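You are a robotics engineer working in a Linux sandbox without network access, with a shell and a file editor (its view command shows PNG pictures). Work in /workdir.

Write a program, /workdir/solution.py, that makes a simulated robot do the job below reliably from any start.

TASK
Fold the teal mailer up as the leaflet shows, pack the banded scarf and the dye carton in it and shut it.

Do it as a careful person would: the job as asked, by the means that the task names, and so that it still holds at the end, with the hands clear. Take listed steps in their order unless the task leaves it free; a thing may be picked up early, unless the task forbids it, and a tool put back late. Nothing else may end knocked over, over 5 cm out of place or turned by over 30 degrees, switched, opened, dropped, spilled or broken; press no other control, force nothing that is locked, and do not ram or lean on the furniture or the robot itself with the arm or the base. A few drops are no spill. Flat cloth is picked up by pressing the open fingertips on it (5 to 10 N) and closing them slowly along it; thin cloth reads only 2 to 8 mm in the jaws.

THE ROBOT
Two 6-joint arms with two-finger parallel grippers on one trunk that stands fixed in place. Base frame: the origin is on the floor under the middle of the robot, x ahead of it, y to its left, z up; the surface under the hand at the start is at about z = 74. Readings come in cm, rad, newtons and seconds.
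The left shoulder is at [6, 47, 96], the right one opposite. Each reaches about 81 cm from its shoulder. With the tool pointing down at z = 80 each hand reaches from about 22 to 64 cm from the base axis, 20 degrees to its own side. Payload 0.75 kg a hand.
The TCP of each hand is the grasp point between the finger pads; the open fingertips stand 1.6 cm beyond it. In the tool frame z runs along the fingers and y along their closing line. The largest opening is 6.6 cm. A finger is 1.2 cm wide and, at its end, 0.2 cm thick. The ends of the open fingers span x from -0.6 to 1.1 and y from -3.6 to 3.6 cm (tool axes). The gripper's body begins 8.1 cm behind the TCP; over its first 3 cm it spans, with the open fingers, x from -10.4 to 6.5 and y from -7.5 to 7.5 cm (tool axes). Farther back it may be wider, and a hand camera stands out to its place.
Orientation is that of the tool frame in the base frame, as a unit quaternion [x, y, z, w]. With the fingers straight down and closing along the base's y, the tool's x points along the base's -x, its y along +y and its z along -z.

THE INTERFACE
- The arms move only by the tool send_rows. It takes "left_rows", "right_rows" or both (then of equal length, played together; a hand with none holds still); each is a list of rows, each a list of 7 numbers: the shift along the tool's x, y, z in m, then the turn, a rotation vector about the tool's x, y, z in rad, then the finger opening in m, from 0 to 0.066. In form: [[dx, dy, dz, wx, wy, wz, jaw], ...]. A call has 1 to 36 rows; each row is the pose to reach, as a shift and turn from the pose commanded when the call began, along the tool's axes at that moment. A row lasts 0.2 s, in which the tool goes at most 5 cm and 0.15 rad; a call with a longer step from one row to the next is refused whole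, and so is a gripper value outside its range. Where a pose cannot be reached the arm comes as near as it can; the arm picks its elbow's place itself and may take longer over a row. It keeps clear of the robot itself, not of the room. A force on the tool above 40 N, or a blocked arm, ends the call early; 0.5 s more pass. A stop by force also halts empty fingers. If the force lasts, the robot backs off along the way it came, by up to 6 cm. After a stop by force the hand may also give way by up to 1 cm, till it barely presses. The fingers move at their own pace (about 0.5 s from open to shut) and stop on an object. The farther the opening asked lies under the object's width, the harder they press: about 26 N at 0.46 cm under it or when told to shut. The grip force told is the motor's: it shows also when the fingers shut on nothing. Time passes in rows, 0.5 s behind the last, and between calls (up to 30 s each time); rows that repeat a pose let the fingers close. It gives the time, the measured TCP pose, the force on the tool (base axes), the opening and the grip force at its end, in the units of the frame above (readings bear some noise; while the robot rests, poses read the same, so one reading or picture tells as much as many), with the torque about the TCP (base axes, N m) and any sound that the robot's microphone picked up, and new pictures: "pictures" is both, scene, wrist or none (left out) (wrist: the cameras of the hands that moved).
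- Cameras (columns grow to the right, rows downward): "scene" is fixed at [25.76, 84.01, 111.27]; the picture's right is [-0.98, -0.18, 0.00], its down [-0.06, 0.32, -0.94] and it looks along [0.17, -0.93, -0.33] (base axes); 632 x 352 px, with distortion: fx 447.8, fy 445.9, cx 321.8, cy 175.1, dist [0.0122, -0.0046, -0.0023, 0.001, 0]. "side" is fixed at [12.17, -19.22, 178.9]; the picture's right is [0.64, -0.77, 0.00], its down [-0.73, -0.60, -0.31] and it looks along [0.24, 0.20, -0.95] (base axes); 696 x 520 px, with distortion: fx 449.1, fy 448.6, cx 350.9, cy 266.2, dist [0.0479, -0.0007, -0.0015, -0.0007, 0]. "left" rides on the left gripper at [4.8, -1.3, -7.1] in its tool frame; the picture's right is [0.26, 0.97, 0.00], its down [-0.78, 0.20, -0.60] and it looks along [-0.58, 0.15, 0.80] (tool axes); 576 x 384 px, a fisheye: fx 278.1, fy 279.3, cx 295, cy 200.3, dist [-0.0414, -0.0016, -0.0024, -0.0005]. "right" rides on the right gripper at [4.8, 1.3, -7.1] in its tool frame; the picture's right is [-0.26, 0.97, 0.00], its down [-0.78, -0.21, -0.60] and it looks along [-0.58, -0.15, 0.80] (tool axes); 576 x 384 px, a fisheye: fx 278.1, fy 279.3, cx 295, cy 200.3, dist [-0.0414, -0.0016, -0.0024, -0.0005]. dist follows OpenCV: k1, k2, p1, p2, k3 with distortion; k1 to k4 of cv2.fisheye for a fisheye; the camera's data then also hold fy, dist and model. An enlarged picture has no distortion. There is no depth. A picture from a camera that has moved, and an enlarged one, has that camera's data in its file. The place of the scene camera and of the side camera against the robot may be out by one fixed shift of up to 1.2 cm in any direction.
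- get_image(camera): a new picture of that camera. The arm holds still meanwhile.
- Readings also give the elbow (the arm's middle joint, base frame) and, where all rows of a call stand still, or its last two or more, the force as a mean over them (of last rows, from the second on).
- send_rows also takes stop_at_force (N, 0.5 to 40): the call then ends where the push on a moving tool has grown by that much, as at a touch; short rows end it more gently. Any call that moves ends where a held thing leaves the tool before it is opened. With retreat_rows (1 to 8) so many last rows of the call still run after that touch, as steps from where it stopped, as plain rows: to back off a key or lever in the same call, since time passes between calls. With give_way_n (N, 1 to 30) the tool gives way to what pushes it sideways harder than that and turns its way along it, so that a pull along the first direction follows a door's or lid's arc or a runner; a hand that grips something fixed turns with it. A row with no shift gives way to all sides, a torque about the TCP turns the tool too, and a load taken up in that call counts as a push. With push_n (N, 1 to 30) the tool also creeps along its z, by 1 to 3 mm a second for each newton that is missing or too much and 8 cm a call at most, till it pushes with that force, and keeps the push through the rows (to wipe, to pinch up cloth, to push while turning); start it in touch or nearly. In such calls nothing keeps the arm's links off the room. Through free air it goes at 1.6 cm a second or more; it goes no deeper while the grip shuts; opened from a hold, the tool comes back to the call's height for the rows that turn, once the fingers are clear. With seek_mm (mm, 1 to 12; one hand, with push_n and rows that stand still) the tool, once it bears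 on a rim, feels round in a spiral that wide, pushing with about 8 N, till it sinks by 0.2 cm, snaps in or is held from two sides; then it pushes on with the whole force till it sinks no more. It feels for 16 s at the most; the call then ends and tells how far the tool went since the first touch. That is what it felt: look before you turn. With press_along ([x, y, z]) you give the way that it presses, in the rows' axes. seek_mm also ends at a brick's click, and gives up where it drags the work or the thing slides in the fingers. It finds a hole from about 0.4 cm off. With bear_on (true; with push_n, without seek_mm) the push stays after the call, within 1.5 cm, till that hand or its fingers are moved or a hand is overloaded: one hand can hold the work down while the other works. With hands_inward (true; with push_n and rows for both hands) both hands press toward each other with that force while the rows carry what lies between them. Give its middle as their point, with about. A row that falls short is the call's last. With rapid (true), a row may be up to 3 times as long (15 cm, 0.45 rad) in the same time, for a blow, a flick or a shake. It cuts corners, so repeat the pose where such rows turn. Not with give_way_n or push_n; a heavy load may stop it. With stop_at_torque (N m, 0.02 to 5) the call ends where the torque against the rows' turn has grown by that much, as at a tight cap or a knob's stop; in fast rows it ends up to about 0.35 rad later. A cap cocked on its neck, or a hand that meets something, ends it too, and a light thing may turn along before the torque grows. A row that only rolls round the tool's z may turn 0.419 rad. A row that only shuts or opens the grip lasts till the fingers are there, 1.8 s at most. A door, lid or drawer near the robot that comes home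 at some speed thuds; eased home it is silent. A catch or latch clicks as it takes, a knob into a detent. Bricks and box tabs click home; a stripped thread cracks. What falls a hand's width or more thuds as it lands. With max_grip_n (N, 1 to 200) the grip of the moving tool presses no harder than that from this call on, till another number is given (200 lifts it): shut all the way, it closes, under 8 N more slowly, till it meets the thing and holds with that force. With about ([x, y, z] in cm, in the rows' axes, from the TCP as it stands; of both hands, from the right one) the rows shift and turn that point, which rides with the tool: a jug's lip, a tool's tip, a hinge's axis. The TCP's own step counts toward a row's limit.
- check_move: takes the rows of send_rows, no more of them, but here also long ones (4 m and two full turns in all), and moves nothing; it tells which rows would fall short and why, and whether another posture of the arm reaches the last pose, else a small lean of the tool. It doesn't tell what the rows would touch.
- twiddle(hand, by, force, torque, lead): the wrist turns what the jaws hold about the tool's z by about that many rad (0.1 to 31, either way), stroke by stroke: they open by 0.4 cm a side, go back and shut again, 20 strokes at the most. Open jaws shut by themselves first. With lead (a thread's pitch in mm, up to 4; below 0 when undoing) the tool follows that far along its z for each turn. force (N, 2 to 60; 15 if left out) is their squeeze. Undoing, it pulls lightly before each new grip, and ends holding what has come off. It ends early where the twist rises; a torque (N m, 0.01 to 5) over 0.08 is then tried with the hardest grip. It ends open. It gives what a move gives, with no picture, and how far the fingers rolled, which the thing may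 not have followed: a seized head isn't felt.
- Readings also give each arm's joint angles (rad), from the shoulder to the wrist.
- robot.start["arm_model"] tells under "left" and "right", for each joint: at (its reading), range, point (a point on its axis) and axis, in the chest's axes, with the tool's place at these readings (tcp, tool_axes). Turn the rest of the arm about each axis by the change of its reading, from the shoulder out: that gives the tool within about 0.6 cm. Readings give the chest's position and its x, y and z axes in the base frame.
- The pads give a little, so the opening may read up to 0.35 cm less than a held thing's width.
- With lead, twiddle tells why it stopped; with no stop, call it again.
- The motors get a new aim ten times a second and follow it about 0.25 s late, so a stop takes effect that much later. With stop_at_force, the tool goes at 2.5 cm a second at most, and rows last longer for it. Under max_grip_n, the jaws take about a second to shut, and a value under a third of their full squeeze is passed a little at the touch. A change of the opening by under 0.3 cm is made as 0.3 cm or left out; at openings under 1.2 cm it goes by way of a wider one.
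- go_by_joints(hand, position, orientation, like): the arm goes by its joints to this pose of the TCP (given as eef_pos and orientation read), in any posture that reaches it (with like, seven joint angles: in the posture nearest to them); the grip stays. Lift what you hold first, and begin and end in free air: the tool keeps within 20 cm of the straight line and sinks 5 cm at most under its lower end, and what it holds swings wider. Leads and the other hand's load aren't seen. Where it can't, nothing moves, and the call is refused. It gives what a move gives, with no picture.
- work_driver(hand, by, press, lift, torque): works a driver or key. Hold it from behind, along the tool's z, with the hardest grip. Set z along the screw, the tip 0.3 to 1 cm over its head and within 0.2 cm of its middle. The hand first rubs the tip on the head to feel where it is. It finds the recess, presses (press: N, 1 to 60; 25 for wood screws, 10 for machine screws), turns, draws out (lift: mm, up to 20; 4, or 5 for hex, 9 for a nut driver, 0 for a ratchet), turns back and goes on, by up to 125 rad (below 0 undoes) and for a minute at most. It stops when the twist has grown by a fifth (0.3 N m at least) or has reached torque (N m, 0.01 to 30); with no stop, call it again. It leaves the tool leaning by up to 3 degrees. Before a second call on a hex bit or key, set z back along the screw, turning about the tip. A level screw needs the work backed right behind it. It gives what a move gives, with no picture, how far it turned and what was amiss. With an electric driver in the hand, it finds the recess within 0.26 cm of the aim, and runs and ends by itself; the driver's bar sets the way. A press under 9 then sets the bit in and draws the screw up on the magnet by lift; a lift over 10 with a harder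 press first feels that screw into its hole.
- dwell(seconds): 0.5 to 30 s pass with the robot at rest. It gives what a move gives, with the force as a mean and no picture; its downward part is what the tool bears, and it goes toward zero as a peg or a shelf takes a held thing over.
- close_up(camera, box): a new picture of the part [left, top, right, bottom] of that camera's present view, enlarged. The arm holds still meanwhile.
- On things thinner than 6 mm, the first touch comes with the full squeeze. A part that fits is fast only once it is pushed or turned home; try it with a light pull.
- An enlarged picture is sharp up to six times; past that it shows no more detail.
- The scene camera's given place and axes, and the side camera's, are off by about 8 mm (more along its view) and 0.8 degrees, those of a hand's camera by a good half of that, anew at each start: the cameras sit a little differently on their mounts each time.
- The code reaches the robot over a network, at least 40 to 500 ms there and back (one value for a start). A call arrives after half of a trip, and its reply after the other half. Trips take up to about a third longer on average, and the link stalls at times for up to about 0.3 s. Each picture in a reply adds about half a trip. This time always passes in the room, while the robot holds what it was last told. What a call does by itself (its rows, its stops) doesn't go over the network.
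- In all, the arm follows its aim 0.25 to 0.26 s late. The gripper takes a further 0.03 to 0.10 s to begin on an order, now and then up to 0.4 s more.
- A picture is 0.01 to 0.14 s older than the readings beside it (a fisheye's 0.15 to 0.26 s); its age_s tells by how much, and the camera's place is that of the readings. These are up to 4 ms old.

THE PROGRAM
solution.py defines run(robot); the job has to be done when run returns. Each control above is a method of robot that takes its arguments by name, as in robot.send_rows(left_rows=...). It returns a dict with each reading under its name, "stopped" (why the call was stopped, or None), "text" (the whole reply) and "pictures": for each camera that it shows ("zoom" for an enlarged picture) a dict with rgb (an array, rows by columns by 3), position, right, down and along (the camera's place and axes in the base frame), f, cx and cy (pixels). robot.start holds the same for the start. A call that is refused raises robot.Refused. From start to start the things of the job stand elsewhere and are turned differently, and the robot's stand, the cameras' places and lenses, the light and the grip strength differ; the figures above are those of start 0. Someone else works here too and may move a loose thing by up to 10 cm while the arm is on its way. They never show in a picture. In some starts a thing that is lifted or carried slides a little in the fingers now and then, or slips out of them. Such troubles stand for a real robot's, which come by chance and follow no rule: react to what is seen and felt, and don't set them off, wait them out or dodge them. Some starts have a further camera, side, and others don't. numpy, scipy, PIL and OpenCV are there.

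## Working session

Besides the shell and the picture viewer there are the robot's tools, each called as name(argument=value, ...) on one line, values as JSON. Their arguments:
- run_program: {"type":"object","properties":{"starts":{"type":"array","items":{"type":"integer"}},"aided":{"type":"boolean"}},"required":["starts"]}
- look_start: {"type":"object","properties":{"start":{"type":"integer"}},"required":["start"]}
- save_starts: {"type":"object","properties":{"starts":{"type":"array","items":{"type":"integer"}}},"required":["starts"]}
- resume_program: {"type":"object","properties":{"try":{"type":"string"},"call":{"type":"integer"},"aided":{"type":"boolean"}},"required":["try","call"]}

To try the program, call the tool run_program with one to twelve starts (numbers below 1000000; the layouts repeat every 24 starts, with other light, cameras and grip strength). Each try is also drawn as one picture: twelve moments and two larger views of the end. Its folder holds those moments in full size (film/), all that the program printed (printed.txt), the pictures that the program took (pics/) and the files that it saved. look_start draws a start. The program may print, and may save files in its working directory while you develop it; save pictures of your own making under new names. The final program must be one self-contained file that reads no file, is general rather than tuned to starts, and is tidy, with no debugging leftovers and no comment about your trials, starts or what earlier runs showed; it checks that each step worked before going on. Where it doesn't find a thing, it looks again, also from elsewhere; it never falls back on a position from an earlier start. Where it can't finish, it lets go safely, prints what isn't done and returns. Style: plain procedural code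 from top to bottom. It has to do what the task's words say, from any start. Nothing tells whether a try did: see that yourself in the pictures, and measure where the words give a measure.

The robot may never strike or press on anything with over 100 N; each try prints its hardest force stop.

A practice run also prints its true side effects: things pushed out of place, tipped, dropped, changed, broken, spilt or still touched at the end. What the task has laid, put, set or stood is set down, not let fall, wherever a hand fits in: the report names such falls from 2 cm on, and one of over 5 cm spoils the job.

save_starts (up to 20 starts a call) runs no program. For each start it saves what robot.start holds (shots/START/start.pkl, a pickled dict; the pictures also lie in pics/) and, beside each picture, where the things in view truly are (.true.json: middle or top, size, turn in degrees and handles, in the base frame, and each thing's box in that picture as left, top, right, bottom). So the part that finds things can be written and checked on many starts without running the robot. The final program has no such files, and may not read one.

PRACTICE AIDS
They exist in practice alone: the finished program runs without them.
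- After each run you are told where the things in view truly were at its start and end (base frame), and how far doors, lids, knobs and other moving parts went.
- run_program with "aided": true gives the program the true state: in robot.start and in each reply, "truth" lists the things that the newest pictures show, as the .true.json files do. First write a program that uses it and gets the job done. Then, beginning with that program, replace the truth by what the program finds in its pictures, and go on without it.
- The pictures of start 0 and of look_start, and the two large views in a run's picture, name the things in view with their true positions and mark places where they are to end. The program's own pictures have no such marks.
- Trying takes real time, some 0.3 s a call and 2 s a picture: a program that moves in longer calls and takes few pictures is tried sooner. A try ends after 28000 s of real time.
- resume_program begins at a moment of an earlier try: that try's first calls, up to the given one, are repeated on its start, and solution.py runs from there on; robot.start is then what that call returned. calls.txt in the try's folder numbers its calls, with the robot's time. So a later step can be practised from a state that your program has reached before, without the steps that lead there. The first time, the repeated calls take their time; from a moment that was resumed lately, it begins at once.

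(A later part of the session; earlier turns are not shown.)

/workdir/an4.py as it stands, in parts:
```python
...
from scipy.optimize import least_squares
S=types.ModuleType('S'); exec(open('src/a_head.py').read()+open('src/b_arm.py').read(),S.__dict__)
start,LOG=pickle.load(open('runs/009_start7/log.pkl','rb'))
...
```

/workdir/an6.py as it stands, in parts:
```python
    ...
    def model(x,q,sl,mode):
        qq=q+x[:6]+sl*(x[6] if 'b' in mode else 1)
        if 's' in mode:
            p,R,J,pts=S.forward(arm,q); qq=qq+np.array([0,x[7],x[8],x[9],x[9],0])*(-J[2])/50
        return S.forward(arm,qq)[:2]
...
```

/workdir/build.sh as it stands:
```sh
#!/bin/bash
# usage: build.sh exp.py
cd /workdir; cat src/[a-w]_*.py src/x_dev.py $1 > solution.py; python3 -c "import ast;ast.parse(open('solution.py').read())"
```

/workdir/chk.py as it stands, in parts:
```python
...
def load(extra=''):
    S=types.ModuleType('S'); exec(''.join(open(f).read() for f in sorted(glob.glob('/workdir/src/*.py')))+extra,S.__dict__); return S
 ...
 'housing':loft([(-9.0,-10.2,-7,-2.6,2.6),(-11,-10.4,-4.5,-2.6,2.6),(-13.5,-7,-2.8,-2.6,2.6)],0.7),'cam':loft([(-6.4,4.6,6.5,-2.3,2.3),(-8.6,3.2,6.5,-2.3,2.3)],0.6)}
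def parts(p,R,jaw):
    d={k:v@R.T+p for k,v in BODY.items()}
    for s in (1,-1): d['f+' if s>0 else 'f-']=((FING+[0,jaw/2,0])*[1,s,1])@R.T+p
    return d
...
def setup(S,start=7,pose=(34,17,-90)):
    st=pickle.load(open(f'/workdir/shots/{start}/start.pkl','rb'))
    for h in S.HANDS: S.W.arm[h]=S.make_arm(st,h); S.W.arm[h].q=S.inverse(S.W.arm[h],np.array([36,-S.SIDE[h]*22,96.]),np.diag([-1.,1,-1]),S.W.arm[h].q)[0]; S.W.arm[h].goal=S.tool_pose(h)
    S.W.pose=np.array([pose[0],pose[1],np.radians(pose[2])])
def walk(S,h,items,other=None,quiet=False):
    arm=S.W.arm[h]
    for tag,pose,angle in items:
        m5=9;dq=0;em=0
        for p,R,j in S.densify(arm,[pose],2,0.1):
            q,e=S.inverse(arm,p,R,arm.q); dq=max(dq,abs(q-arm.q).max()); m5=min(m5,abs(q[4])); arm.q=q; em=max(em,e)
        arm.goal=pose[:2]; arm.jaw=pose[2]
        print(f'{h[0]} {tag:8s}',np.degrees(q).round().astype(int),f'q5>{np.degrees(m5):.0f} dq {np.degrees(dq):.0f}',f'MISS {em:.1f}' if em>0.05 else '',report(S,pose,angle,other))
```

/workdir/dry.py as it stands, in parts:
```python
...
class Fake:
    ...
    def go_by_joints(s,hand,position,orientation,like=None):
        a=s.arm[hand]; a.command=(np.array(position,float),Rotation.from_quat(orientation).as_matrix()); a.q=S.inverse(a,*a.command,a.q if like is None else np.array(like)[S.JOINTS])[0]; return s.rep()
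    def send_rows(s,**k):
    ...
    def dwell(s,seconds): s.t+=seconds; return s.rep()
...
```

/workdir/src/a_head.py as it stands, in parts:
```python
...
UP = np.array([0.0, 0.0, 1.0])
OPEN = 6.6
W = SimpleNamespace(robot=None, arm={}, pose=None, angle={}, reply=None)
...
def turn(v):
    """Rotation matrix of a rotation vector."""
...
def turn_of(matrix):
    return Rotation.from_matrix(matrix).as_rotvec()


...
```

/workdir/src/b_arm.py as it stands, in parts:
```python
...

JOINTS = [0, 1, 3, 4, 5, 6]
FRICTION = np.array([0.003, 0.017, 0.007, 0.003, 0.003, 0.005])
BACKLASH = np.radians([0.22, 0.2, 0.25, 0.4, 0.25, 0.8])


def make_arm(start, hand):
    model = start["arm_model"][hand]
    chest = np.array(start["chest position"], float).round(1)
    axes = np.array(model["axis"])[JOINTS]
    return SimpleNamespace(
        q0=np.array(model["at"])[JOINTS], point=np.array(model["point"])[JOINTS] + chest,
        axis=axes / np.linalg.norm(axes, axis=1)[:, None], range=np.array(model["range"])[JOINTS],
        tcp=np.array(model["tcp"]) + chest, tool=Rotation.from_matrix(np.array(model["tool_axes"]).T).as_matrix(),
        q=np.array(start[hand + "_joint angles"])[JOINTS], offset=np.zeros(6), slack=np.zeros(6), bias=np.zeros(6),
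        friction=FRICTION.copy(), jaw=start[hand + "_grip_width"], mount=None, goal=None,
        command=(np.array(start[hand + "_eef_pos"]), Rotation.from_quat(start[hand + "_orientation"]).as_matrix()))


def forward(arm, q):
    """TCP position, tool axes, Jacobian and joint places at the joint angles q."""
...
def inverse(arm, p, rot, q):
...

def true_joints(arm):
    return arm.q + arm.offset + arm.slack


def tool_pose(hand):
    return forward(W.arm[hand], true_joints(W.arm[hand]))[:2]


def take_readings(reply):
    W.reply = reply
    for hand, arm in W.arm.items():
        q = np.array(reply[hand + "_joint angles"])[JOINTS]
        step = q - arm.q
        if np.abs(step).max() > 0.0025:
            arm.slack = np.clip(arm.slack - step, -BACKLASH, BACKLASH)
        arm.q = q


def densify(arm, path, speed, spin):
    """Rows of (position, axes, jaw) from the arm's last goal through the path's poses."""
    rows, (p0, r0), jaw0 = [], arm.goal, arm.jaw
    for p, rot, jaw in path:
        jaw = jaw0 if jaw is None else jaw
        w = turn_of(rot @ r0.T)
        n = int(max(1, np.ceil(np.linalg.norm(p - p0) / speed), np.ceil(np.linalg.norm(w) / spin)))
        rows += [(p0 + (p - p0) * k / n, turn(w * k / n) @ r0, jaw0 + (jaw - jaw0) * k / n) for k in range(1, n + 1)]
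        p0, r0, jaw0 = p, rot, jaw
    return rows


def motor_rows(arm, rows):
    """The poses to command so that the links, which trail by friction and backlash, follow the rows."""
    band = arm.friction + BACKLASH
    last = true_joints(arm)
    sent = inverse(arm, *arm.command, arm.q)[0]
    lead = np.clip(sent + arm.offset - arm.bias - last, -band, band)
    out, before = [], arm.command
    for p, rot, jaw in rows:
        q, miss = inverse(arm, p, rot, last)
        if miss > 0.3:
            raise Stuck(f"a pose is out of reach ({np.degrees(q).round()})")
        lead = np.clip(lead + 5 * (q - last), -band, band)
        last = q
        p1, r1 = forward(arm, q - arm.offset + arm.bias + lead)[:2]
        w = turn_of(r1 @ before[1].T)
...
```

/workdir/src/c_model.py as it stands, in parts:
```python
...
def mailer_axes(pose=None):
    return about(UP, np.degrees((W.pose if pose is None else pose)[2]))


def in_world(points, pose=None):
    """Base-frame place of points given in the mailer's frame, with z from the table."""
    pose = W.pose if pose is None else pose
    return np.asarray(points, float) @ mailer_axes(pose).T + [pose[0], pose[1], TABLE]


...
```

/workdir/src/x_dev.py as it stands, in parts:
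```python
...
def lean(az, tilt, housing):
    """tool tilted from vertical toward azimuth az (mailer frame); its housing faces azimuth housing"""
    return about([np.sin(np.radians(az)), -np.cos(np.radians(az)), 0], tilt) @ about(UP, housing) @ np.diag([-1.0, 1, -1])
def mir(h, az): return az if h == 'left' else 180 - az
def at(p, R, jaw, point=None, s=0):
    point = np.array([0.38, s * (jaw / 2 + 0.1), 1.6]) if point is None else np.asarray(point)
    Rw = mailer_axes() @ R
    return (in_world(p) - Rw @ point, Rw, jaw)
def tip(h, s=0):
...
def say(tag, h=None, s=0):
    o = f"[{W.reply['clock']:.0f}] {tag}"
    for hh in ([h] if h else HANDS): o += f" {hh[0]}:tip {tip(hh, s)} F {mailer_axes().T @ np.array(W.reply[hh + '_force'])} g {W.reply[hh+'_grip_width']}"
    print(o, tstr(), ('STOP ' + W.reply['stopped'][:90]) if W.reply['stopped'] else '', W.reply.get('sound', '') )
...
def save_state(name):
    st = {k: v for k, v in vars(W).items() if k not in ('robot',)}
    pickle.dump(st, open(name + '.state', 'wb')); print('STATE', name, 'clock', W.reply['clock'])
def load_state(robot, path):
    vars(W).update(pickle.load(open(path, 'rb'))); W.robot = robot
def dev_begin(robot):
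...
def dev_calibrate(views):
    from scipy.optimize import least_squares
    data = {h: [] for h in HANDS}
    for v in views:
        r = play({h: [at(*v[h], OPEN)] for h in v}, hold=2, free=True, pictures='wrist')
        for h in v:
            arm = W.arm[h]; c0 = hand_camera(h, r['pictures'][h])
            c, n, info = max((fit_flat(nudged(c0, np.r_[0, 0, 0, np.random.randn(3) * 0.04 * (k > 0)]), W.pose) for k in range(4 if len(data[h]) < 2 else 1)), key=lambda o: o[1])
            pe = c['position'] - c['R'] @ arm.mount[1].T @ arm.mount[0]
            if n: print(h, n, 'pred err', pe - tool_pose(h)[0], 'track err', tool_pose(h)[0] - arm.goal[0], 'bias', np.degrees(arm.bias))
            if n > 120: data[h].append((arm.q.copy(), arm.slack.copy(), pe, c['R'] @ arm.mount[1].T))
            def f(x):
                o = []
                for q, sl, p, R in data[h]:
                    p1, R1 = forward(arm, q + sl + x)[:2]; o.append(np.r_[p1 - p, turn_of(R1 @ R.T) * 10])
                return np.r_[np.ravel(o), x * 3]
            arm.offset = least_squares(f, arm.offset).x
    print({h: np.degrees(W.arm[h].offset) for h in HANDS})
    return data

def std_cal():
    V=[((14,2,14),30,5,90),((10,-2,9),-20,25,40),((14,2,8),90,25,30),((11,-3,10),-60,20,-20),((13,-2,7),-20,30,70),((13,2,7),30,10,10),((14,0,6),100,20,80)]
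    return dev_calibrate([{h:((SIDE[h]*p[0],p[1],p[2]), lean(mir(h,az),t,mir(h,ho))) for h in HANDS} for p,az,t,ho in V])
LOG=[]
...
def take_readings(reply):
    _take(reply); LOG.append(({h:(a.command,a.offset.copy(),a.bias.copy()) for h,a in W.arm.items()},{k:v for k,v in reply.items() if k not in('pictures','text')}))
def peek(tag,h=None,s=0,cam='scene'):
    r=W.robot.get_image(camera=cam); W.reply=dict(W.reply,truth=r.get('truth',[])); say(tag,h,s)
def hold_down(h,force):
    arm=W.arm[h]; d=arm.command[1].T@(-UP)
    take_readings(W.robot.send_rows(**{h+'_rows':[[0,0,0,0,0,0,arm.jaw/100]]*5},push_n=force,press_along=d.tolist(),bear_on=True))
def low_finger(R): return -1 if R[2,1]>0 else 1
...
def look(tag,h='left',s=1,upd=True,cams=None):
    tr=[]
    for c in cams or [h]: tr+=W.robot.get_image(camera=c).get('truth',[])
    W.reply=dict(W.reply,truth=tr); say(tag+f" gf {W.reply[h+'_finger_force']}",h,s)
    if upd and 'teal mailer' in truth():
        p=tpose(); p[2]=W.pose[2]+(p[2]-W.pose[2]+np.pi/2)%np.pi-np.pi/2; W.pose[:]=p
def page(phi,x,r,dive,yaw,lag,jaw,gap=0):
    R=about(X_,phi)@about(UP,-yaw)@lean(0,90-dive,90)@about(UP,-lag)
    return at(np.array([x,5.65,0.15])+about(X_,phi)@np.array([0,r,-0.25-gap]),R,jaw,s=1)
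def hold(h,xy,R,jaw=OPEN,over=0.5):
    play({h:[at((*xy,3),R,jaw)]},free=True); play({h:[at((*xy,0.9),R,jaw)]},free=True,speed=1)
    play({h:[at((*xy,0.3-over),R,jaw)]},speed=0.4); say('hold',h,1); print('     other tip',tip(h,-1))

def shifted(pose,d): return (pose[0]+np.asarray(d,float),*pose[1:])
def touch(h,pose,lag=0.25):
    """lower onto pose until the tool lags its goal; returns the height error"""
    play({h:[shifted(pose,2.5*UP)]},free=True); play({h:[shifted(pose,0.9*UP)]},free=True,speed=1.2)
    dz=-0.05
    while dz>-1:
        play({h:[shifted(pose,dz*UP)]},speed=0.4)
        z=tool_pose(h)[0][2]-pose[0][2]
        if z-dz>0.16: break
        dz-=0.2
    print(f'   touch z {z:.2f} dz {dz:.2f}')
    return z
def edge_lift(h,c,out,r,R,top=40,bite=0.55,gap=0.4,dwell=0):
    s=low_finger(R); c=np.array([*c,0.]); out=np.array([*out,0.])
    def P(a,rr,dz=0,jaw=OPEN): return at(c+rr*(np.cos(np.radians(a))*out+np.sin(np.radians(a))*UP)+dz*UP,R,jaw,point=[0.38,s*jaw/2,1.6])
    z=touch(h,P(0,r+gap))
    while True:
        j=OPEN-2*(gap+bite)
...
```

```bash
cd /workdir && cat > an8.py <<'EOF'
from chk import *
from scipy.optimize import least_squares
S=load(); arms,D=pickle.load(open('runs/021_start7/wide.pkl','rb'))
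rows=[]
for run,n in (('021',27),('020',99),('019',99),('017',99)):
    st,L=pickle.load(open(f'runs/{run}_start7/log.pkl','rb'))
    for c,r in L[:n]:
        for h in S.HANDS:
            arm=arms[h]; q=np.array(r[h+'_joint angles'])[S.JOINTS]
            qc=S.inverse(arm,*c[h][0],q)[0]; p,R,J,pts=S.forward(arm,q)
            qr=S.inverse(arm,np.array(r[h+'_eef_pos']),S.Rotation.from_quat(r[h+'_orientation']).as_matrix(),q)[0]
            if abs(q[4])<0.3: continue
            Jm=J.copy(); Jm[:3]/=100
            rows.append((h,qc-qr,Jm,np.array(r[h+'_force']),np.array(r[h+'_wrist_torque']),pts,q))
print(len(rows))
for h in S.HANDS:
    d=[x for x in rows if x[0]==h]
    A=[];b=[]
    for _,e,J,F,T,pts,q in d:
        Ji=np.linalg.inv(J.T)[:3]
        g_el=-J[2,2]; g_sh=-J[2,1]; gw=-J[2]
        cols=[Ji[:,j]*e[j] for j in range(6)]
        cols+=[Ji[:,1]*(g_sh-g_el),Ji[:,1]*(g_el),Ji[:,1]*gw[4],Ji[:,2]*g_el,Ji[:,2]*gw[4],Ji[:,4]*gw[4],Ji[:,3]*gw[3],Ji[:,1]]
        A.append(np.array(cols).T); b.append(F)
    A=np.vstack(A);b=np.concatenate(b)
    x=least_squares(lambda x:A@x-b,np.zeros(A.shape[1]),loss='soft_l1').x
    print(h,x,'rms',np.std(A@x-b),'of',b.std())
EOF
python3 an8.py
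```

```text
226
left [-127.77 -104.72 -153.6   -23.78  -11.56   28.62   -5.52    1.6    -2.19   -2.69   -0.63   -0.54   -1.1    -1.18] rms 2.8344083074500275 of 6.565783804887955
right [-260.67 -129.59 -107.07  276.36   37.16  -25.83  -16.22    6.79  -31.65    2.34  -11.58   17.94   57.59    0.59] rms 1.9613990297735977 of 8.813024147681304
```

```bash
cd /workdir && cat > exp/e13.py <<'EOF'
def run(robot):
  data=[]
  try:
    load_state(robot,'/workdir/runs/009_start7/cal.state'); take_readings(robot.start)
    h='left'; arm=W.arm[h]
    def send(q,n=2):
        p,R=forward(arm,q)[:2]; p0,r0=arm.command
        r=robot.send_rows(left_rows=[[*(r0.T@(p-p0)/100).tolist(),*turn_of(r0.T@R).tolist(),0.066]]*n); arm.command=(p,R); take_readings(r)
        data.append((q.copy(),{k:v for k,v in r.items() if k.startswith('left')}))
    for P,L in (((-14,18,6),lean(0,12,90)),((-22,0,6),lean(0,50,90))):
        p,R,_=at(P,L,OPEN); q=inverse(arm,p,R,arm.q)[0]; p,R=forward(arm,q)[:2]
        take_readings(robot.go_by_joints(hand=h,position=p.tolist(),orientation=Rotation.from_matrix(R).as_quat().tolist())); arm.command=(p,R)
        send(q)
        for j in range(6):
            for d in (0.03,0.02,0.01,-0.01,-0.03,-0.02,-0.01,0.01) if j in(1,2) else (0.02,0.012,-0.02,-0.012):
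                send(q+np.eye(6)[j]*d)
  finally: pickle.dump((arm,data),open('k.pkl','wb'))
EOF
./build.sh exp/e13.py
```

```text
(no output)
```

resume_program(try="009_start7", call=9)

```text
start 7: the program ran to its end; ended at 104 s after 68 calls; force stops 0; side effects: none; picture: runs/022_start7/film.png
truly, at the start (base frame, cm): teal mailer middle [35.8, 9.8, 74.1], turned -86.0 degrees; banded scarf middle [40.0, -25.9, 75.8], turned 88.0 degrees; teal mailer inside top [36.2, 9.9, 74.3], turned -86.0 degrees; dye carton middle [49.9, -26.9, 75.8], turned 79.0 degrees; teal mailer left outer wall middle [34.9, 22.3, 74.1], turned to -0.0 degrees (shut 90.0, open 0.0); teal mailer left back ear middle [43.6, 21.9, 74.1], turned to 0.0 degrees (shut 90.0, open 0.0); teal mailer back wall middle [44.6, 10.5, 74.1], turned to -0.0 degrees (shut 90.0, open 0.0); teal mailer left wall top middle [34.6, 25.8, 74.1], turned to 0.0 degrees (shut 90.0, open 0.0); teal mailer left front ear middle [26.3, 20.6, 74.1], turned to -0.0 degrees (shut 90.0, open 0.0); teal mailer front wall middle [27.1, 9.2, 74.1], turned to 0.0 degrees (shut 90.0, open 0.0); teal mailer left inner wall middle [34.4, 29.2, 74.1], turned to 0.0 degrees (shut 90.0, open 0.0); teal mailer left lid wing middle [52.5, 21.6, 74.1], turned to 0.0 degrees (shut 90.0, open 0.0); teal mailer lid middle [53.2, 11.1, 74.1], turned to -0.0 degrees (shut 90.0, open 0.0); goods board middle [45.0, -26.4, 74.4], turned 84.0 degrees; teal mailer right back ear middle [45.3, -1.0, 74.1], turned to 0.0 degrees (shut 90.0, open 0.0); teal mailer right outer wall middle [36.7, -2.6, 74.1], turned to -0.0 degrees (shut 90.0, open 0.0)
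truly, at the end (base frame, cm): teal mailer middle [35.8, 9.8, 74.1], turned -86.0 degrees; banded scarf middle [40.0, -25.9, 75.8], turned 88.0 degrees; teal mailer inside top [36.2, 9.9, 74.3], turned -86.0 degrees; dye carton middle [49.9, -26.9, 75.8], turned 79.0 degrees; teal mailer right outer wall middle [36.7, -2.6, 74.1], turned to -0.0 degrees (shut 90.0, open 0.0); teal mailer right wall top middle [37.0, -6.1, 74.1], turned to 0.0 degrees (shut 90.0, open 0.0); teal mailer left inner wall middle [34.4, 29.2, 74.1], turned to 0.0 degrees (shut 90.0, open 0.0); teal mailer right inner wall middle [37.3, -9.5, 74.1], turned to 0.0 degrees (shut 90.0, open 0.0); teal mailer left wall top middle [34.6, 25.8, 74.1], turned to 0.0 degrees (shut 90.0, open 0.0); teal mailer right front ear middle [28.0, -2.3, 74.1], turned to -0.0 degrees (shut 90.0, open 0.0); teal mailer right back ear middle [45.3, -1.0, 74.1], turned to 0.0 degrees (shut 90.0, open 0.0); teal mailer left outer wall middle [34.9, 22.3, 74.1], turned to -0.0 degrees (shut 90.0, open 0.0); teal mailer left back ear middle [43.6, 21.9, 74.1], turned to 0.0 degrees (shut 90.0, open 0.0); teal mailer left front ear middle [26.3, 20.6, 74.1], turned to -0.0 degrees (shut 90.0, open 0.0); teal mailer front wall middle [27.1, 9.2, 74.1], turned to 0.0 degrees (shut 90.0, open 0.0); teal mailer back wall middle [44.6, 10.5, 74.1], turned to -0.0 degrees (shut 90.0, open 0.0)
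truly, parts that move: teal mailer left outer wall turns from 90 (shut) to 0 (open) degrees: -0 at the start, -0 to -0 on the way, -0 at the end; teal mailer left back ear turns from 90 (shut) to 0 (open) degrees: 0 at the start, 0 to 0 on the way, 0 at the end; teal mailer back wall turns from 90 (shut) to 0 (open) degrees: -0 at the start, -0 to -0 on the way, -0 at the end; teal mailer left wall top turns from 90 (shut) to 0 (open) degrees: 0 at the start, 0 to 0 on the way, 0 at the end; teal mailer left front ear turns from 90 (shut) to 0 (open) degrees: -0 at the start, -0 to -0 on the way, -0 at the end; teal mailer front wall turns from 90 (shut) to 0 (open) degrees: 0 at the start, 0 to 0 on the way, 0 at the end; teal mailer left inner wall turns from 90 (shut) to 0 (open) degrees: 0 at the start, 0 to 0 on the way, 0 at the end; teal mailer left lid wing turns from 90 (shut) to 0 (open) degrees: 0 at the start, 0 to 0 on the way, 0 at the end
```

```bash
cd /workdir && cat > an9.py <<'EOF'
from chk import *
S=load(); arm,D=pickle.load(open('runs/022_start7/k.pkl','rb'))
for k in (0,33):
  q0=D[k][0]
  for i,(qc,r) in enumerate(D[k:k+33]):
    q=np.array(r['left_joint angles'])[S.JOINTS]; J=S.forward(arm,q)[2]; J[:3]/=100
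    F=np.array(r.get('left_mean force',r['left_force'])); T=np.array(r['left_wrist_torque'])
    if k==0 or 5<=i<21: print(i,'d',(qc-q0)*1000,'e',((qc-q)*1000).round().astype(int),'JtF',J[:3].T@F,'JtT',J[3:].T@T)
EOF
python3 an9.py | cut -c1-160 | sed 's/\. / /g; s/  */ /g'
```

```text
0 d [0 0 0 0 0 0.] e [ -2 -8 -10 3 1 -6] JtF [ 0.77 1.38 4.4 -0.13 2.75 0 ] JtT [-0.06 -0.29 -0.29 -0.01 -0.3 0 ]
1 d [20 0 0 0 0 0.] e [ 2 -8 -10 -1 1 4] JtF [-0.29 -0.53 0.86 -0.15 0.81 0 ] JtT [-0.01 0.06 0.06 0.02 0.06 0.02]
2 d [12 0 0 0 0 0.] e [ 0 -8 -10 3 1 2] JtF [0.7 0.15 1.85 0.07 1.34 0 ] JtT [0 0.07 0.07 0.02 0.07 0.01]
3 d [-20 0 0 0 0 0.] e [ -3 -8 -10 5 1 -1] JtF [-0.13 -0.34 0.64 -0.08 0.59 0 ] JtT [ 0.05 0.17 0.17 -0 0.18 -0.02]
4 d [-12 0 0 0 0 0.] e [ 0 -8 -10 5 1 -5] JtF [-0.54 -0.29 0.95 -0.24 0.78 0 ] JtT [ 0.03 0.11 0.11 0.07 0.13 -0 ]
5 d [ 0 30 0 0 0 0.] e [ 2 -6 -8 5 3 -3] JtF [ 0.24 -0.75 1.1 0.01 1.1 0 ] JtT [ 0.06 0.2 0.2 -0 0.21 -0.02]
6 d [ 0 20 0 0 0 0.] e [ 2 -16 -7 1 -3 -1] JtF [-0.05 -0.12 0.64 -0.06 0.52 0 ] JtT [ 0.05 0.26 0.26 -0.08 0.25 -0 ]
7 d [ 0 10 0 0 0 0.] e [ 2 -26 -7 3 -1 -1] JtF [-0.08 0.28 -0.39 0 -0.4 -0 ] JtT [ 0.04 0.16 0.16 0.05 0.17 -0.01]
8 d [ 0 -10 0 0 0 0.] e [ 2 -44 -7 -1 -1 -3] JtF [-0.79 -0.2 -3.63 0.04 -2.64 -0 ] JtT [ 0.07 0.3 0.3 -0.09 0.3 -0.01]
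9 d [ 0 -30 0 0 0 0.] e [ 0 -47 -7 3 -1 -5] JtF [-0.5 1.49 -0.93 -0.12 -1.27 -0 ] JtT [ 0.05 0.03 0.03 -0.1 0.03 -0.05]
10 d [ 0 -20 0 0 0 0.] e [ 0 -37 -7 5 -1 -5] JtF [-0.1 1.05 -0.69 0 -0.91 -0 ] JtT [ 0.01 0.03 0.03 0.05 0.04 -0 ]
11 d [ 0 -10 0 0 0 0.] e [ 0 -27 -7 1 1 -5] JtF [ 0.3 0.54 0.26 0.06 0 -0 ] JtT [ 0.06 0.18 0.18 -0.07 0.18 -0.03]
12 d [ 0 10 0 0 0 0.] e [ 0 -7 -7 1 4 -5] JtF [-0.39 -1 0.47 -0.14 0.7 0 ] JtT [0.04 0.26 0.26 0.02 0.27 0.01]
13 d [ 0 0 30 0 0 0.] e [ 0 -17 6 1 3 -1] JtF [-0.45 -1.27 -1.78 0.02 -0.84 -0 ] JtT [-0.05 -0.28 -0.28 0.06 -0.28 -0 ]
14 d [ 0 0 20 0 0 0.] e [ 0 -17 -4 3 1 -1] JtF [-0.22 0.12 0.69 -0.13 0.45 0 ] JtT [-0.03 -0.03 -0.03 0.07 -0.03 0.03]
15 d [ 0 0 10 0 0 0.] e [ 0 -17 -7 3 -3 -1] JtF [0.48 0.31 1.12 0.06 0.72 0 ] JtT [ 0.04 0.05 0.05 -0.06 0.05 -0.03]
16 d [ 0 0 -10 0 0 0.] e [ 0 -17 -10 5 -3 -1] JtF [ 0.3 1.82 3.65 -0.23 2.02 0 ] JtT [-0.03 -0.14 -0.14 0.08 -0.13 0.01]
17 d [ 0 0 -30 0 0 0.] e [ 0 -17 -9 1 -3 1] JtF [1.11 1.44 3.94 0.01 2.44 0 ] JtT [-0.09 -0.29 -0.29 -0.06 -0.31 0.02]
18 d [ 0 0 -20 0 0 0.] e [ 0 -17 0 3 -3 1] JtF [-0.21 -2.06 -3.09 0.22 -1.53 -0 ] JtT [0.02 0.3 0.3 0.08 0.31 0.05]
19 d [ 0 0 -10 0 0 0.] e [ 0 -17 3 3 -1 1] JtF [-0.03 -0.9 -1.96 0.16 -1.12 -0 ] JtT [-0.03 -0.11 -0.11 0.04 -0.11 0.01]
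20 d [ 0 0 10 0 0 0.] e [ 0 -17 -7 3 4 1] JtF [-0.24 -2.01 -3 0.2 -1.45 -0 ] JtT [ 0.07 0.23 0.23 0 0.24 -0.02]
21 d [ 0 0 0 20 0 0.] e [ 0 -17 -12 5 1 1] JtF [ 0.46 1.56 3.73 -0.21 2.17 0 ] JtT [-0.02 -0.3 -0.3 -0.07 -0.3 -0.05]
22 d [ 0 0 0 12 0 0.] e [ 0 -17 -10 -1 1 1] JtF [ 0.23 0.11 1.2 -0.03 0.85 0 ] JtT [-0.02 0.08 0.08 0.09 0.09 0.04]
23 d [ 0 0 0 -20 0 0.] e [ 0 -17 -10 -1 1 1] JtF [ 0.38 1.65 3.06 -0.13 1.65 0 ] JtT [-0.09 -0.2 -0.2 0.09 -0.21 0.06]
24 d [ 0 0 0 -12 0 0.] e [ 0 -17 -10 3 -1 2] JtF [0.67 0.66 1.46 0.09 0.86 0 ] JtT [-0.02 -0.06 -0.06 -0.05 -0.07 0.01]
25 d [ 0 0 0 0 20 0.] e [ 0 -19 -10 3 3 4] JtF [ 0.16 1.1 1.34 -0.08 0.57 0 ] JtT [-0.06 -0.28 -0.28 0.07 -0.28 0.01]
26 d [ 0 0 0 0 12 0.] e [ 0 -19 -8 5 -6 -3] JtF [-0.01 0.95 2.71 -0.24 1.64 0 ] JtT [0 0.01 0.01 0.04 0.02 0 ]
27 d [ 0 0 0 0 -20 0.] e [ 0 -19 -8 5 -3 -5] JtF [ 0.39 -0.41 -0.21 0.15 0.02 -0 ] JtT [0.05 0.25 0.25 0.03 0.26 0 ]
28 d [ 0 0 0 0 -12 0.] e [ 0 -19 -8 -1 5 -3] JtF [-0.14 -0.22 -1.1 0.05 -0.73 -0 ] JtT [ 0.03 0.08 0.08 -0.07 0.07 -0.02]
29 d [ 0 0 0 0 0 20.] e [ 0 -19 -8 3 6 5] JtF [ 0.24 0.69 0.84 -0 0.37 0 ] JtT [-0.06 -0.31 -0.31 0.06 -0.31 0 ]
30 d [ 0 0 0 0 0 12.] e [ 0 -19 -8 3 6 -3] JtF [0.33 0.37 1.09 0.01 0.67 0 ] JtT [-0.05 -0.26 -0.26 0.05 -0.26 0 ]
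31 d [ 0 0 0 0 0 -20.] e [ 0 -19 -8 5 3 -4] JtF [ 0.3 1.33 2.96 -0.16 1.69 0 ] JtT [-0.1 -0.34 -0.34 0.04 -0.35 0.03]
32 d [ 0 0 0 0 0 -12.] e [ 0 -19 -7 1 -4 3] JtF [ 0.26 0.88 2.03 -0.1 1.18 0 ] JtT [0 0 0 0 0 0.]
5 d [ 0 30 0 0 0 0.] e [ 6 -1 -3 6 1 0] JtF [ 0.29 -0.56 0.61 -0.17 0.64 -0 ] JtT [-0.11 -0.05 -0.05 0.09 -0.08 0.03]
6 d [ 0 20 0 0 0 0.] e [ 2 -11 -3 7 1 -9] JtF [ 0.39 0.23 1.07 -0.37 0.33 0 ] JtT [-0.08 -0.02 -0.02 0.05 -0.1 0.03]
7 d [ 0 10 0 0 0 0.] e [ 2 -20 -1 6 1 -7] JtF [-0.52 0.43 -0.46 0.08 -0.61 0 ] JtT [ 0.15 0.1 0.1 -0.07 0.27 -0.02]
8 d [ 0 -10 0 0 0 0.] e [ 2 -38 -1 2 1 -2] JtF [-0.24 2.17 0.49 -0.32 -1.29 0 ] JtT [-0.04 -0.03 -0.03 -0 -0.13 0.01]
9 d [ 0 -30 0 0 0 0.] e [ 2 -34 -1 2 3 -5] JtF [-0.67 1.95 -0.2 -0.1 -1.52 0 ] JtT [-0.04 0.01 0.01 0.08 0.1 0.03]
10 d [ 0 -20 0 0 0 0.] e [ 2 -24 -1 2 3 -3] JtF [-0.84 1.15 -1.42 0.38 -1.44 0 ] JtT [0.01 0.07 0.07 0.05 0.17 0.05]
11 d [ 0 -10 0 0 0 0.] e [ 2 -14 -3 2 3 -3] JtF [-0.48 0.14 -0.52 0.12 -0.43 0 ] JtT [ 0.01 -0.04 -0.04 -0.07 -0.15 -0.04]
12 d [ 0 10 0 0 0 0.] e [ 0 1 -3 0 3 -3] JtF [-0.58 -1.62 -1.39 0.52 0.35 -0 ] JtT [ 0.16 0.11 0.11 -0.08 0.27 -0.02]
13 d [ 0 0 30 0 0 0.] e [ 0 -9 1 -1 3 0] JtF [-0.54 -0.72 -1.96 0.71 -0.32 -0 ] JtT [-0.06 -0.02 -0.02 0.08 0.03 0.03]
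14 d [ 0 0 20 0 0 0.] e [ 0 -9 -9 -1 3 0] JtF [ 0.49 0.14 1.15 -0.38 0.44 0 ] JtT [-0.06 -0.01 -0.01 0 -0.18 0.03]
15 d [ 0 0 10 0 0 0.] e [ 0 -9 -12 0 3 0] JtF [ 0.63 0.54 1.79 -0.62 0.44 0 ] JtT [ 0.01 0.01 0.01 0.04 0.14 -0 ]
16 d [ 0 0 -10 0 0 0.] e [ 0 -9 -9 2 3 -3] JtF [ 1.16 0.53 2.55 -0.84 0.89 0 ] JtT [-0.11 -0.04 -0.04 0.09 -0.07 0.04]
17 d [ 0 0 -30 0 0 0.] e [ 0 -9 -12 2 3 2] JtF [ 1.07 0.17 2.22 -0.71 0.97 0 ] JtT [ 0.08 -0.01 -0.01 -0.07 0.03 -0.06]
18 d [ 0 0 -20 0 0 0.] e [ 0 -9 -2 -1 3 5] JtF [-0.1 -0.76 -0.49 0.2 0.27 -0 ] JtT [0 0 0 0.01 0.03 0 ]
19 d [ 0 0 -10 0 0 0.] e [ 0 -9 0 0 4 4] JtF [-0.37 -0.67 -1.68 0.63 -0.23 -0 ] JtT [ 0.07 0.09 0.09 -0.01 0.19 0.03]
20 d [ 0 0 10 0 0 0.] e [ 2 -9 2 6 3 2] JtF [-0.61 -0.65 -1.72 0.6 -0.35 -0 ] JtT [ 0.01 -0.03 -0.03 -0.09 -0.22 -0.03]
```

```bash
cd /workdir && python3 - <<'EOF'
import re
s=open('src/b_arm.py').read()
a=s.index('JOINTS = '); b=s.index('def make_arm')
s=s[:a]+'''JOINTS = [0, 1, 3, 4, 5, 6]
STIFFNESS = np.array([120.0, 115.0, 170.0, 30.0, 60.0, 8.0])
LEAD = np.array([[-3, -45, -12, -1, -4, -4], [3, -5, 3, 5, 4, 4]]) / 1000


class Stuck(Exception):
    """The job cannot go on."""


'''+s[b:]
s=s.replace('''offset=np.zeros(6), slack=np.zeros(6), bias=np.zeros(6),
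        friction=FRICTION.copy(), jaw''','''offset=np.zeros(6), lead=LEAD.copy(), way=np.full(6, 0.5),
        force=np.zeros(3), lost=False, jaw''')
a=s.index('def true_joints')
s=s[:a]+'''def tool_pose(hand):
    arm = W.arm[hand]
    return forward(arm, arm.q + arm.offset)[:2]


def take_readings(reply):
    W.reply = reply
    for hand, arm in W.arm.items():
        arm.q = np.array(reply[hand + "_joint angles"])[JOINTS]


def densify(arm, path, speed, spin):
    """Rows of (position, axes, jaw, force) from the arm's last goal through the path's poses."""
    rows, (p0, r0), jaw0, f0 = [], arm.goal, arm.jaw, arm.force
    for p, rot, jaw, f in path:
        w = turn_of(rot @ r0.T)
        n = int(np.ceil(max(1, np.linalg.norm(p - p0) / speed, np.linalg.norm(w) / spin, np.linalg.norm(f - f0) / 3)))
        rows += [(p0 + (p - p0) * t, turn(w * t) @ r0, jaw0 + (jaw - jaw0) * t, f0 + (f - f0) * t)
                 for t in np.arange(1, n + 1) / n]
        p0, r0, jaw0, f0 = p, rot, jaw, f
    return rows


def joint_loads(jac):
    """How hard the arm's weight bears on each joint, against a middling reach."""
    return np.array([1, (25 + abs(jac[2, 1])) / 75, (15 + abs(jac[2, 2])) / 45, 1, 1, 1])


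def motor_aim(arm, q, way, force):
    """The pose to command so that the soft joints, which trail by sag and friction, stand at q and exert the force."""
    jac = forward(arm, q)[2]
    lead = (arm.lead[0] * (1 - way) + arm.lead[1] * way) * joint_loads(jac)
    return forward(arm, q - arm.offset + lead + jac[:3].T @ force / 100 / STIFFNESS)[:2]


def motor_rows(arm, rows):
    """For each row to send: the pose to command, the jaw, and the goal, force, joints and joint ways it stands for."""
    last, way = inverse(arm, *arm.goal, arm.q + arm.offset)[0], arm.way
    out, (p0, r0) = [], arm.command
    for p, rot, jaw, force in rows:
        q, miss = inverse(arm, p, rot, last)
        if miss > 0.3:
            raise Stuck("a pose is out of the arm's reach")
        last, way = q, np.clip(way + (q - last) / 0.004, 0, 1)
        p1, r1 = motor_aim(arm, q, way, force)
        w = turn_of(r1 @ r0.T)
        n = int(np.ceil(max(1, np.linalg.norm(p1 - p0) / 4.9, np.linalg.norm(w) / 0.147)))
        out += [((p0 + (p1 - p0) * t, turn(w * t) @ r0), jaw, (p, rot), force, q, way) for t in np.arange(1, n + 1) / n]
        p0, r0 = p1, r1
    return out


def play(paths, speed=3.0, spin=0.11, hold=0, free=False, pictures=None, **options):
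    """Moves the hands along paths of true poses. In free air the miss at the end refines the motor model."""
    plans = {hand: motor_rows(W.arm[hand], densify(W.arm[hand], path, speed, spin)) for hand, path in paths.items()}
    count = max(len(rows) for rows in plans.values()) + hold
    for first in range(0, count, 36):
        call = dict(options, pictures=pictures) if pictures and first + 36 >= count else dict(options)
        for hand, rows in plans.items():
            arm = W.arm[hand]
            part = [rows[min(k, len(rows) - 1)] for k in range(first, min(first + 36, count))]
            p0, r0 = arm.command
            call[hand + "_rows"] = [[*(r0.T @ (p - p0) / 100).tolist(), *turn_of(r0.T @ rot).tolist(), jaw / 100]
                                    for (p, rot), jaw, *_ in part]
            arm.command, arm.jaw, arm.goal, arm.force, _, arm.way = part[-1]
        take_readings(W.robot.send_rows(**call))
        if W.reply["stopped"]:
            for hand, arm in W.arm.items():
                arm.goal, arm.force, arm.way, arm.lost = tool_pose(hand), np.zeros(3), np.full(6, 0.5), True
                arm.command = motor_aim(arm, arm.q + arm.offset, arm.way, arm.force)
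            return W.reply
    for hand, rows in plans.items() if free else ():
        arm, q = W.arm[hand], rows[-1][4]
        if arm.lost:
            arm.command, arm.lost = motor_aim(arm, arm.q + arm.offset, arm.way, arm.force), False
            continue
        miss = np.clip(q - arm.q - arm.offset, -0.02, 0.02) / joint_loads(forward(arm, q)[2])
        moved = np.abs(q - rows[max(0, len(rows) - 4)][4]) > 0.004
        arm.lead += 0.4 * miss * moved * [arm.way == 0, arm.way == 1]
    return W.reply


'''
open('src/b_arm.py','w').write(s)
s=open('src/x_dev.py').read()
s=s.replace('''def at(p, R, jaw, point=None, s=0):''','''def at(p, R, jaw, point=None, s=0, force=(0,0,0)):''').replace("return (in_world(p) - Rw @ point, Rw, jaw)","return (in_world(p) - Rw @ point, Rw, jaw, mailer_axes() @ np.array(force,float))")
s=s.replace("'bias', np.degrees(arm.bias))","'lead', (arm.lead*1000).round().ravel())").replace("arm.slack.copy()","np.zeros(6)").replace("a.bias.copy()","a.lead.copy(),a.goal")
a=s.index('def hold(h,xy'); s=s[:a]+'''def shifted(pose,d): return (pose[0]+np.asarray(d,float),*pose[1:])
def here(h,jaw=None): a=W.arm[h]; return (*a.goal,a.jaw if jaw is None else jaw,np.zeros(3))
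def hold(h,xy,R,jaw=OPEN,n=10):
    play({h:[at((*xy,3),R,jaw)]},free=True); play({h:[at((*xy,0.9),R,jaw)]},free=True,speed=0.7); say('above',h)
    play({h:[at((*xy,0.3),R,jaw),at((*xy,0.3),R,jaw,force=(0,0,-n))]},speed=0.4); say('hold',h)
def unhold(h,up=3): play({h:[here(h),shifted(here(h),up*UP)]},speed=1.5)
def edge_lift(h,c,out,r,R,top=40,push=5,gap=0.7,dwell=0,j=6.0):
    s=low_finger(R); c=np.array([*c,0.]); out=np.array([*out,0.])
    def P(a,rr,dz=0,f=0,fz=0):
        u=np.cos(np.radians(a))*out+np.sin(np.radians(a))*UP
        return at(c+rr*u+dz*UP,R,j,point=[0.38,s*j/2,1.6],force=-f*u-fz*UP)
    play({h:[P(0,r+gap,3)]},free=True); play({h:[P(0,r+gap,0.8)]},free=True,speed=0.7); say('above',h,s)
    play({h:[P(0,r+gap),P(0,r+gap,fz=4)]},speed=0.4); say('down',h,s)
    play({h:[P(0,r-0.1,fz=4,f=push)]},speed=0.2); say(f"bite gf {W.reply[h+'_finger_force']}",h,s)
    play({h:[P(0,r-0.1,f=push)]+[P(a,r-0.1,f=push) for a in range(5,top+1,5)]},speed=0.5,hold=dwell); look(f'{top}',h,s,upd=False)
    play({h:[P(top,r+0.3),P(top-4,r+1.2)]},speed=1); look('rel',h,s)
'''
s=s.replace("def hold_down(h,force):","def hold_down_(h,force):")
open('src/x_dev.py','w').write(s)
s=open('chk.py').read()
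s=s.replace("def parts(p,R,jaw):","def parts(p,R,jaw,f=None):").replace("for p,R,j in S.densify","for p,R,j,_ in S.densify")
open('chk.py','w').write(s)
EOF
cat > exp/e14.py <<'EOF'
def run(robot):
  try:
    dev_begin(robot); std_cal(); save_state('cal')
    h='left'
    play({h:[at((-14,18,5),lean(0,12,90),OPEN,s=1)]},free=True)
    hold('right',(5.5,-2.5),lean(152,25,152)); look('held',cams=['right'])
    edge_lift(h,(-8.22,18.2),(-1,0),5.3,lean(0,12,90),top=30,push=4)
    save_state('a')
    play({h:[page(0,-15.2,12.5,33,0,0,OPEN,-1.8)]},free=True)
    play({h:[page(0,-14.6,12.5,33,0,0,OPEN,-0.7)]},free=True,speed=0.6)
    def dn(p,n): return (*p[:3],-n*UP)
    play({h:[dn(page(0,-14.6,12.5,33,0,0,OPEN,-0.22),1.5),dn(page(0,-12,12.5,33,0,0,OPEN,-0.22),1.5),page(0,-8.8,12,33,0,0,OPEN,-0.4)]},speed=0.7); look('root',upd=False)
    P=[(10,-7.3,11.5,25,5,0),(25,-7,10,10,10,0),(45,-7,8.5,0,15,0),(70,-7,7,-8,15,5),(100,-7,5.6,-16,15,20)]
    for k,p in enumerate(P):
        play({h:[page(*p,OPEN)]},speed=1.5)
        if k%2==0: look(str(p[0]),upd=False,cams=['scene'])
    robot.dwell(seconds=1.5)
    play({h:[page(55,-7,5.5,-4,15,0,OPEN,0.5)]},speed=1.5); look('back',cams=['scene'])
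    unhold('right'); hold('right',(19,0),lean(160,18,160))
    P=[(100,-7,5.5,-16,15,20),(120,-7,5.3,-25,15,35),(147,-7,5.2,-35,15,50)]
    for k,p in enumerate(P):
        play({h:[page(*p,OPEN)]},speed=1.5)
    look(str(p[0]),upd=False,cams=['scene'])
    robot.dwell(seconds=5)
    play({h:[page(*p,OPEN) for p in P[1::-1]]+[page(85,-7,5.5,-5,15,10,OPEN,2.5)]},speed=1.5); look('back',upd=False,cams=['scene'])
    play({h:[page(85,-17,7,-5,15,10,OPEN,2.5)]},speed=2); look('out',cams=['left','scene'])
    save_state('end')
  finally: pickle.dump((robot.start,LOG),open('log.pkl','wb'))
EOF
./build.sh exp/e14.py; python3 - <<'EOF'
import sys; sys.path.insert(0,'/workdir')
from chk import *
S=load(); setup(S,7); arm,D=pickle.load(open('/workdir/runs/022_start7/k.pkl','rb'))
for qc,r in D[::22]:
    q=np.array(r['left_joint angles'])[S.JOINTS]; p,R=S.forward(arm,q)[:2]; print(p-r['left_eef_pos'],np.degrees(S.turn_of(R@S.Rotation.from_quat(r['left_orientation']).as_matrix().T)))
EOF
cat dry.py | head -40
```

```text
[-0.    0.   -0.01] [-0.02 -0.06 -0.05]
[ 0.04 -0.04  0.06] [-0.11 -0.07 -0.03]
[-0.02  0.03 -0.04] [0.02 0.07 0.08]
import sys, pickle, json, glob, numpy as np, types
from scipy.spatial.transform import Rotation
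src=open('/workdir/solution.py').read(); S=types.ModuleType('S'); exec(compile(src,'solution.py','exec'),S.__dict__)
class Fake:
    class Refused(Exception): pass
    def __init__(s,i):
        s.start=pickle.load(open(f'/workdir/shots/{i}/start.pkl','rb')); th={}
        for f in glob.glob(f'/workdir/shots/{i}/pics/*.true.json'):
            for t in json.load(open(f))['things']: th[t['name']]=t
        s.start['truth']=list(th.values()); s.arm={h:S.make_arm(s.start,h) for h in S.HANDS}; s.t=0; s.log=[]
    def rep(s):
        r={'stopped':None,'clock':s.t,'pictures':s.start['pictures'],'text':''}
        for h,a in s.arm.items():
            p,R=S.forward(a,a.q)[:2]; r.update({h+'_eef_pos':p.tolist(),h+'_orientation':Rotation.from_matrix(R).as_quat().tolist(),h+'_joint angles':np.insert(a.q,2,0).tolist(),h+'_force':[0,0,0],h+'_grip_width':a.jaw,h+'_finger_force':0})
        return r
    def go_by_joints(s,hand,position,orientation,like=None):
        a=s.arm[hand]; a.command=(np.array(position,float),Rotation.from_quat(orientation).as_matrix()); a.q=S.inverse(a,*a.command,a.q if like is None else np.array(like)[S.JOINTS])[0]; return s.rep()
    def send_rows(s,**k):
        worst=''
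        for h,a in s.arm.items():
            if h+'_rows' not in k: continue
            p0,R0=a.command; m5=9; dq=0
            for r in k[h+'_rows']:
                a.command=(p0+R0@np.array(r[:3])*100,R0@S.turn(np.array(r[3:6]))); q,e=S.inverse(a,*a.command,a.q); a.jaw=r[6]*100
                dq=max(dq,abs(q-a.q).max()); a.q=q; m5=min(m5,abs(q[4]))
            if VERB or dq>0.35 or m5<0.2: print(f'    {h} q',np.degrees(a.q).round(),'min q5',round(np.degrees(m5)),'max dq',round(np.degrees(dq)))
            n=len(k[h+'_rows'])
        s.t+=n*0.2+0.7; return s.rep()
    def close_up(s,**k): return {'pictures':{'zoom':{'rgb':np.zeros((2,2,3),'u1')}}}
    def get_image(s,**k): return s.rep()
    def dwell(s,seconds): s.t+=seconds; return s.rep()
VERB='-v' in sys.argv
if __name__=='__main__':
    import os; os.makedirs('/tmp/dry',exist_ok=True); os.chdir('/tmp/dry')
    S.fit_flat=lambda c,pose,**k:(S.nudged(c,np.zeros(6)),0,np.eye(6)); S.DRY=True
    S.FRICTION*=0; S.BACKLASH*=0
    if not VERB: S.say=lambda *a,**k:None
    S.run(Fake(int(sys.argv[1])))
```

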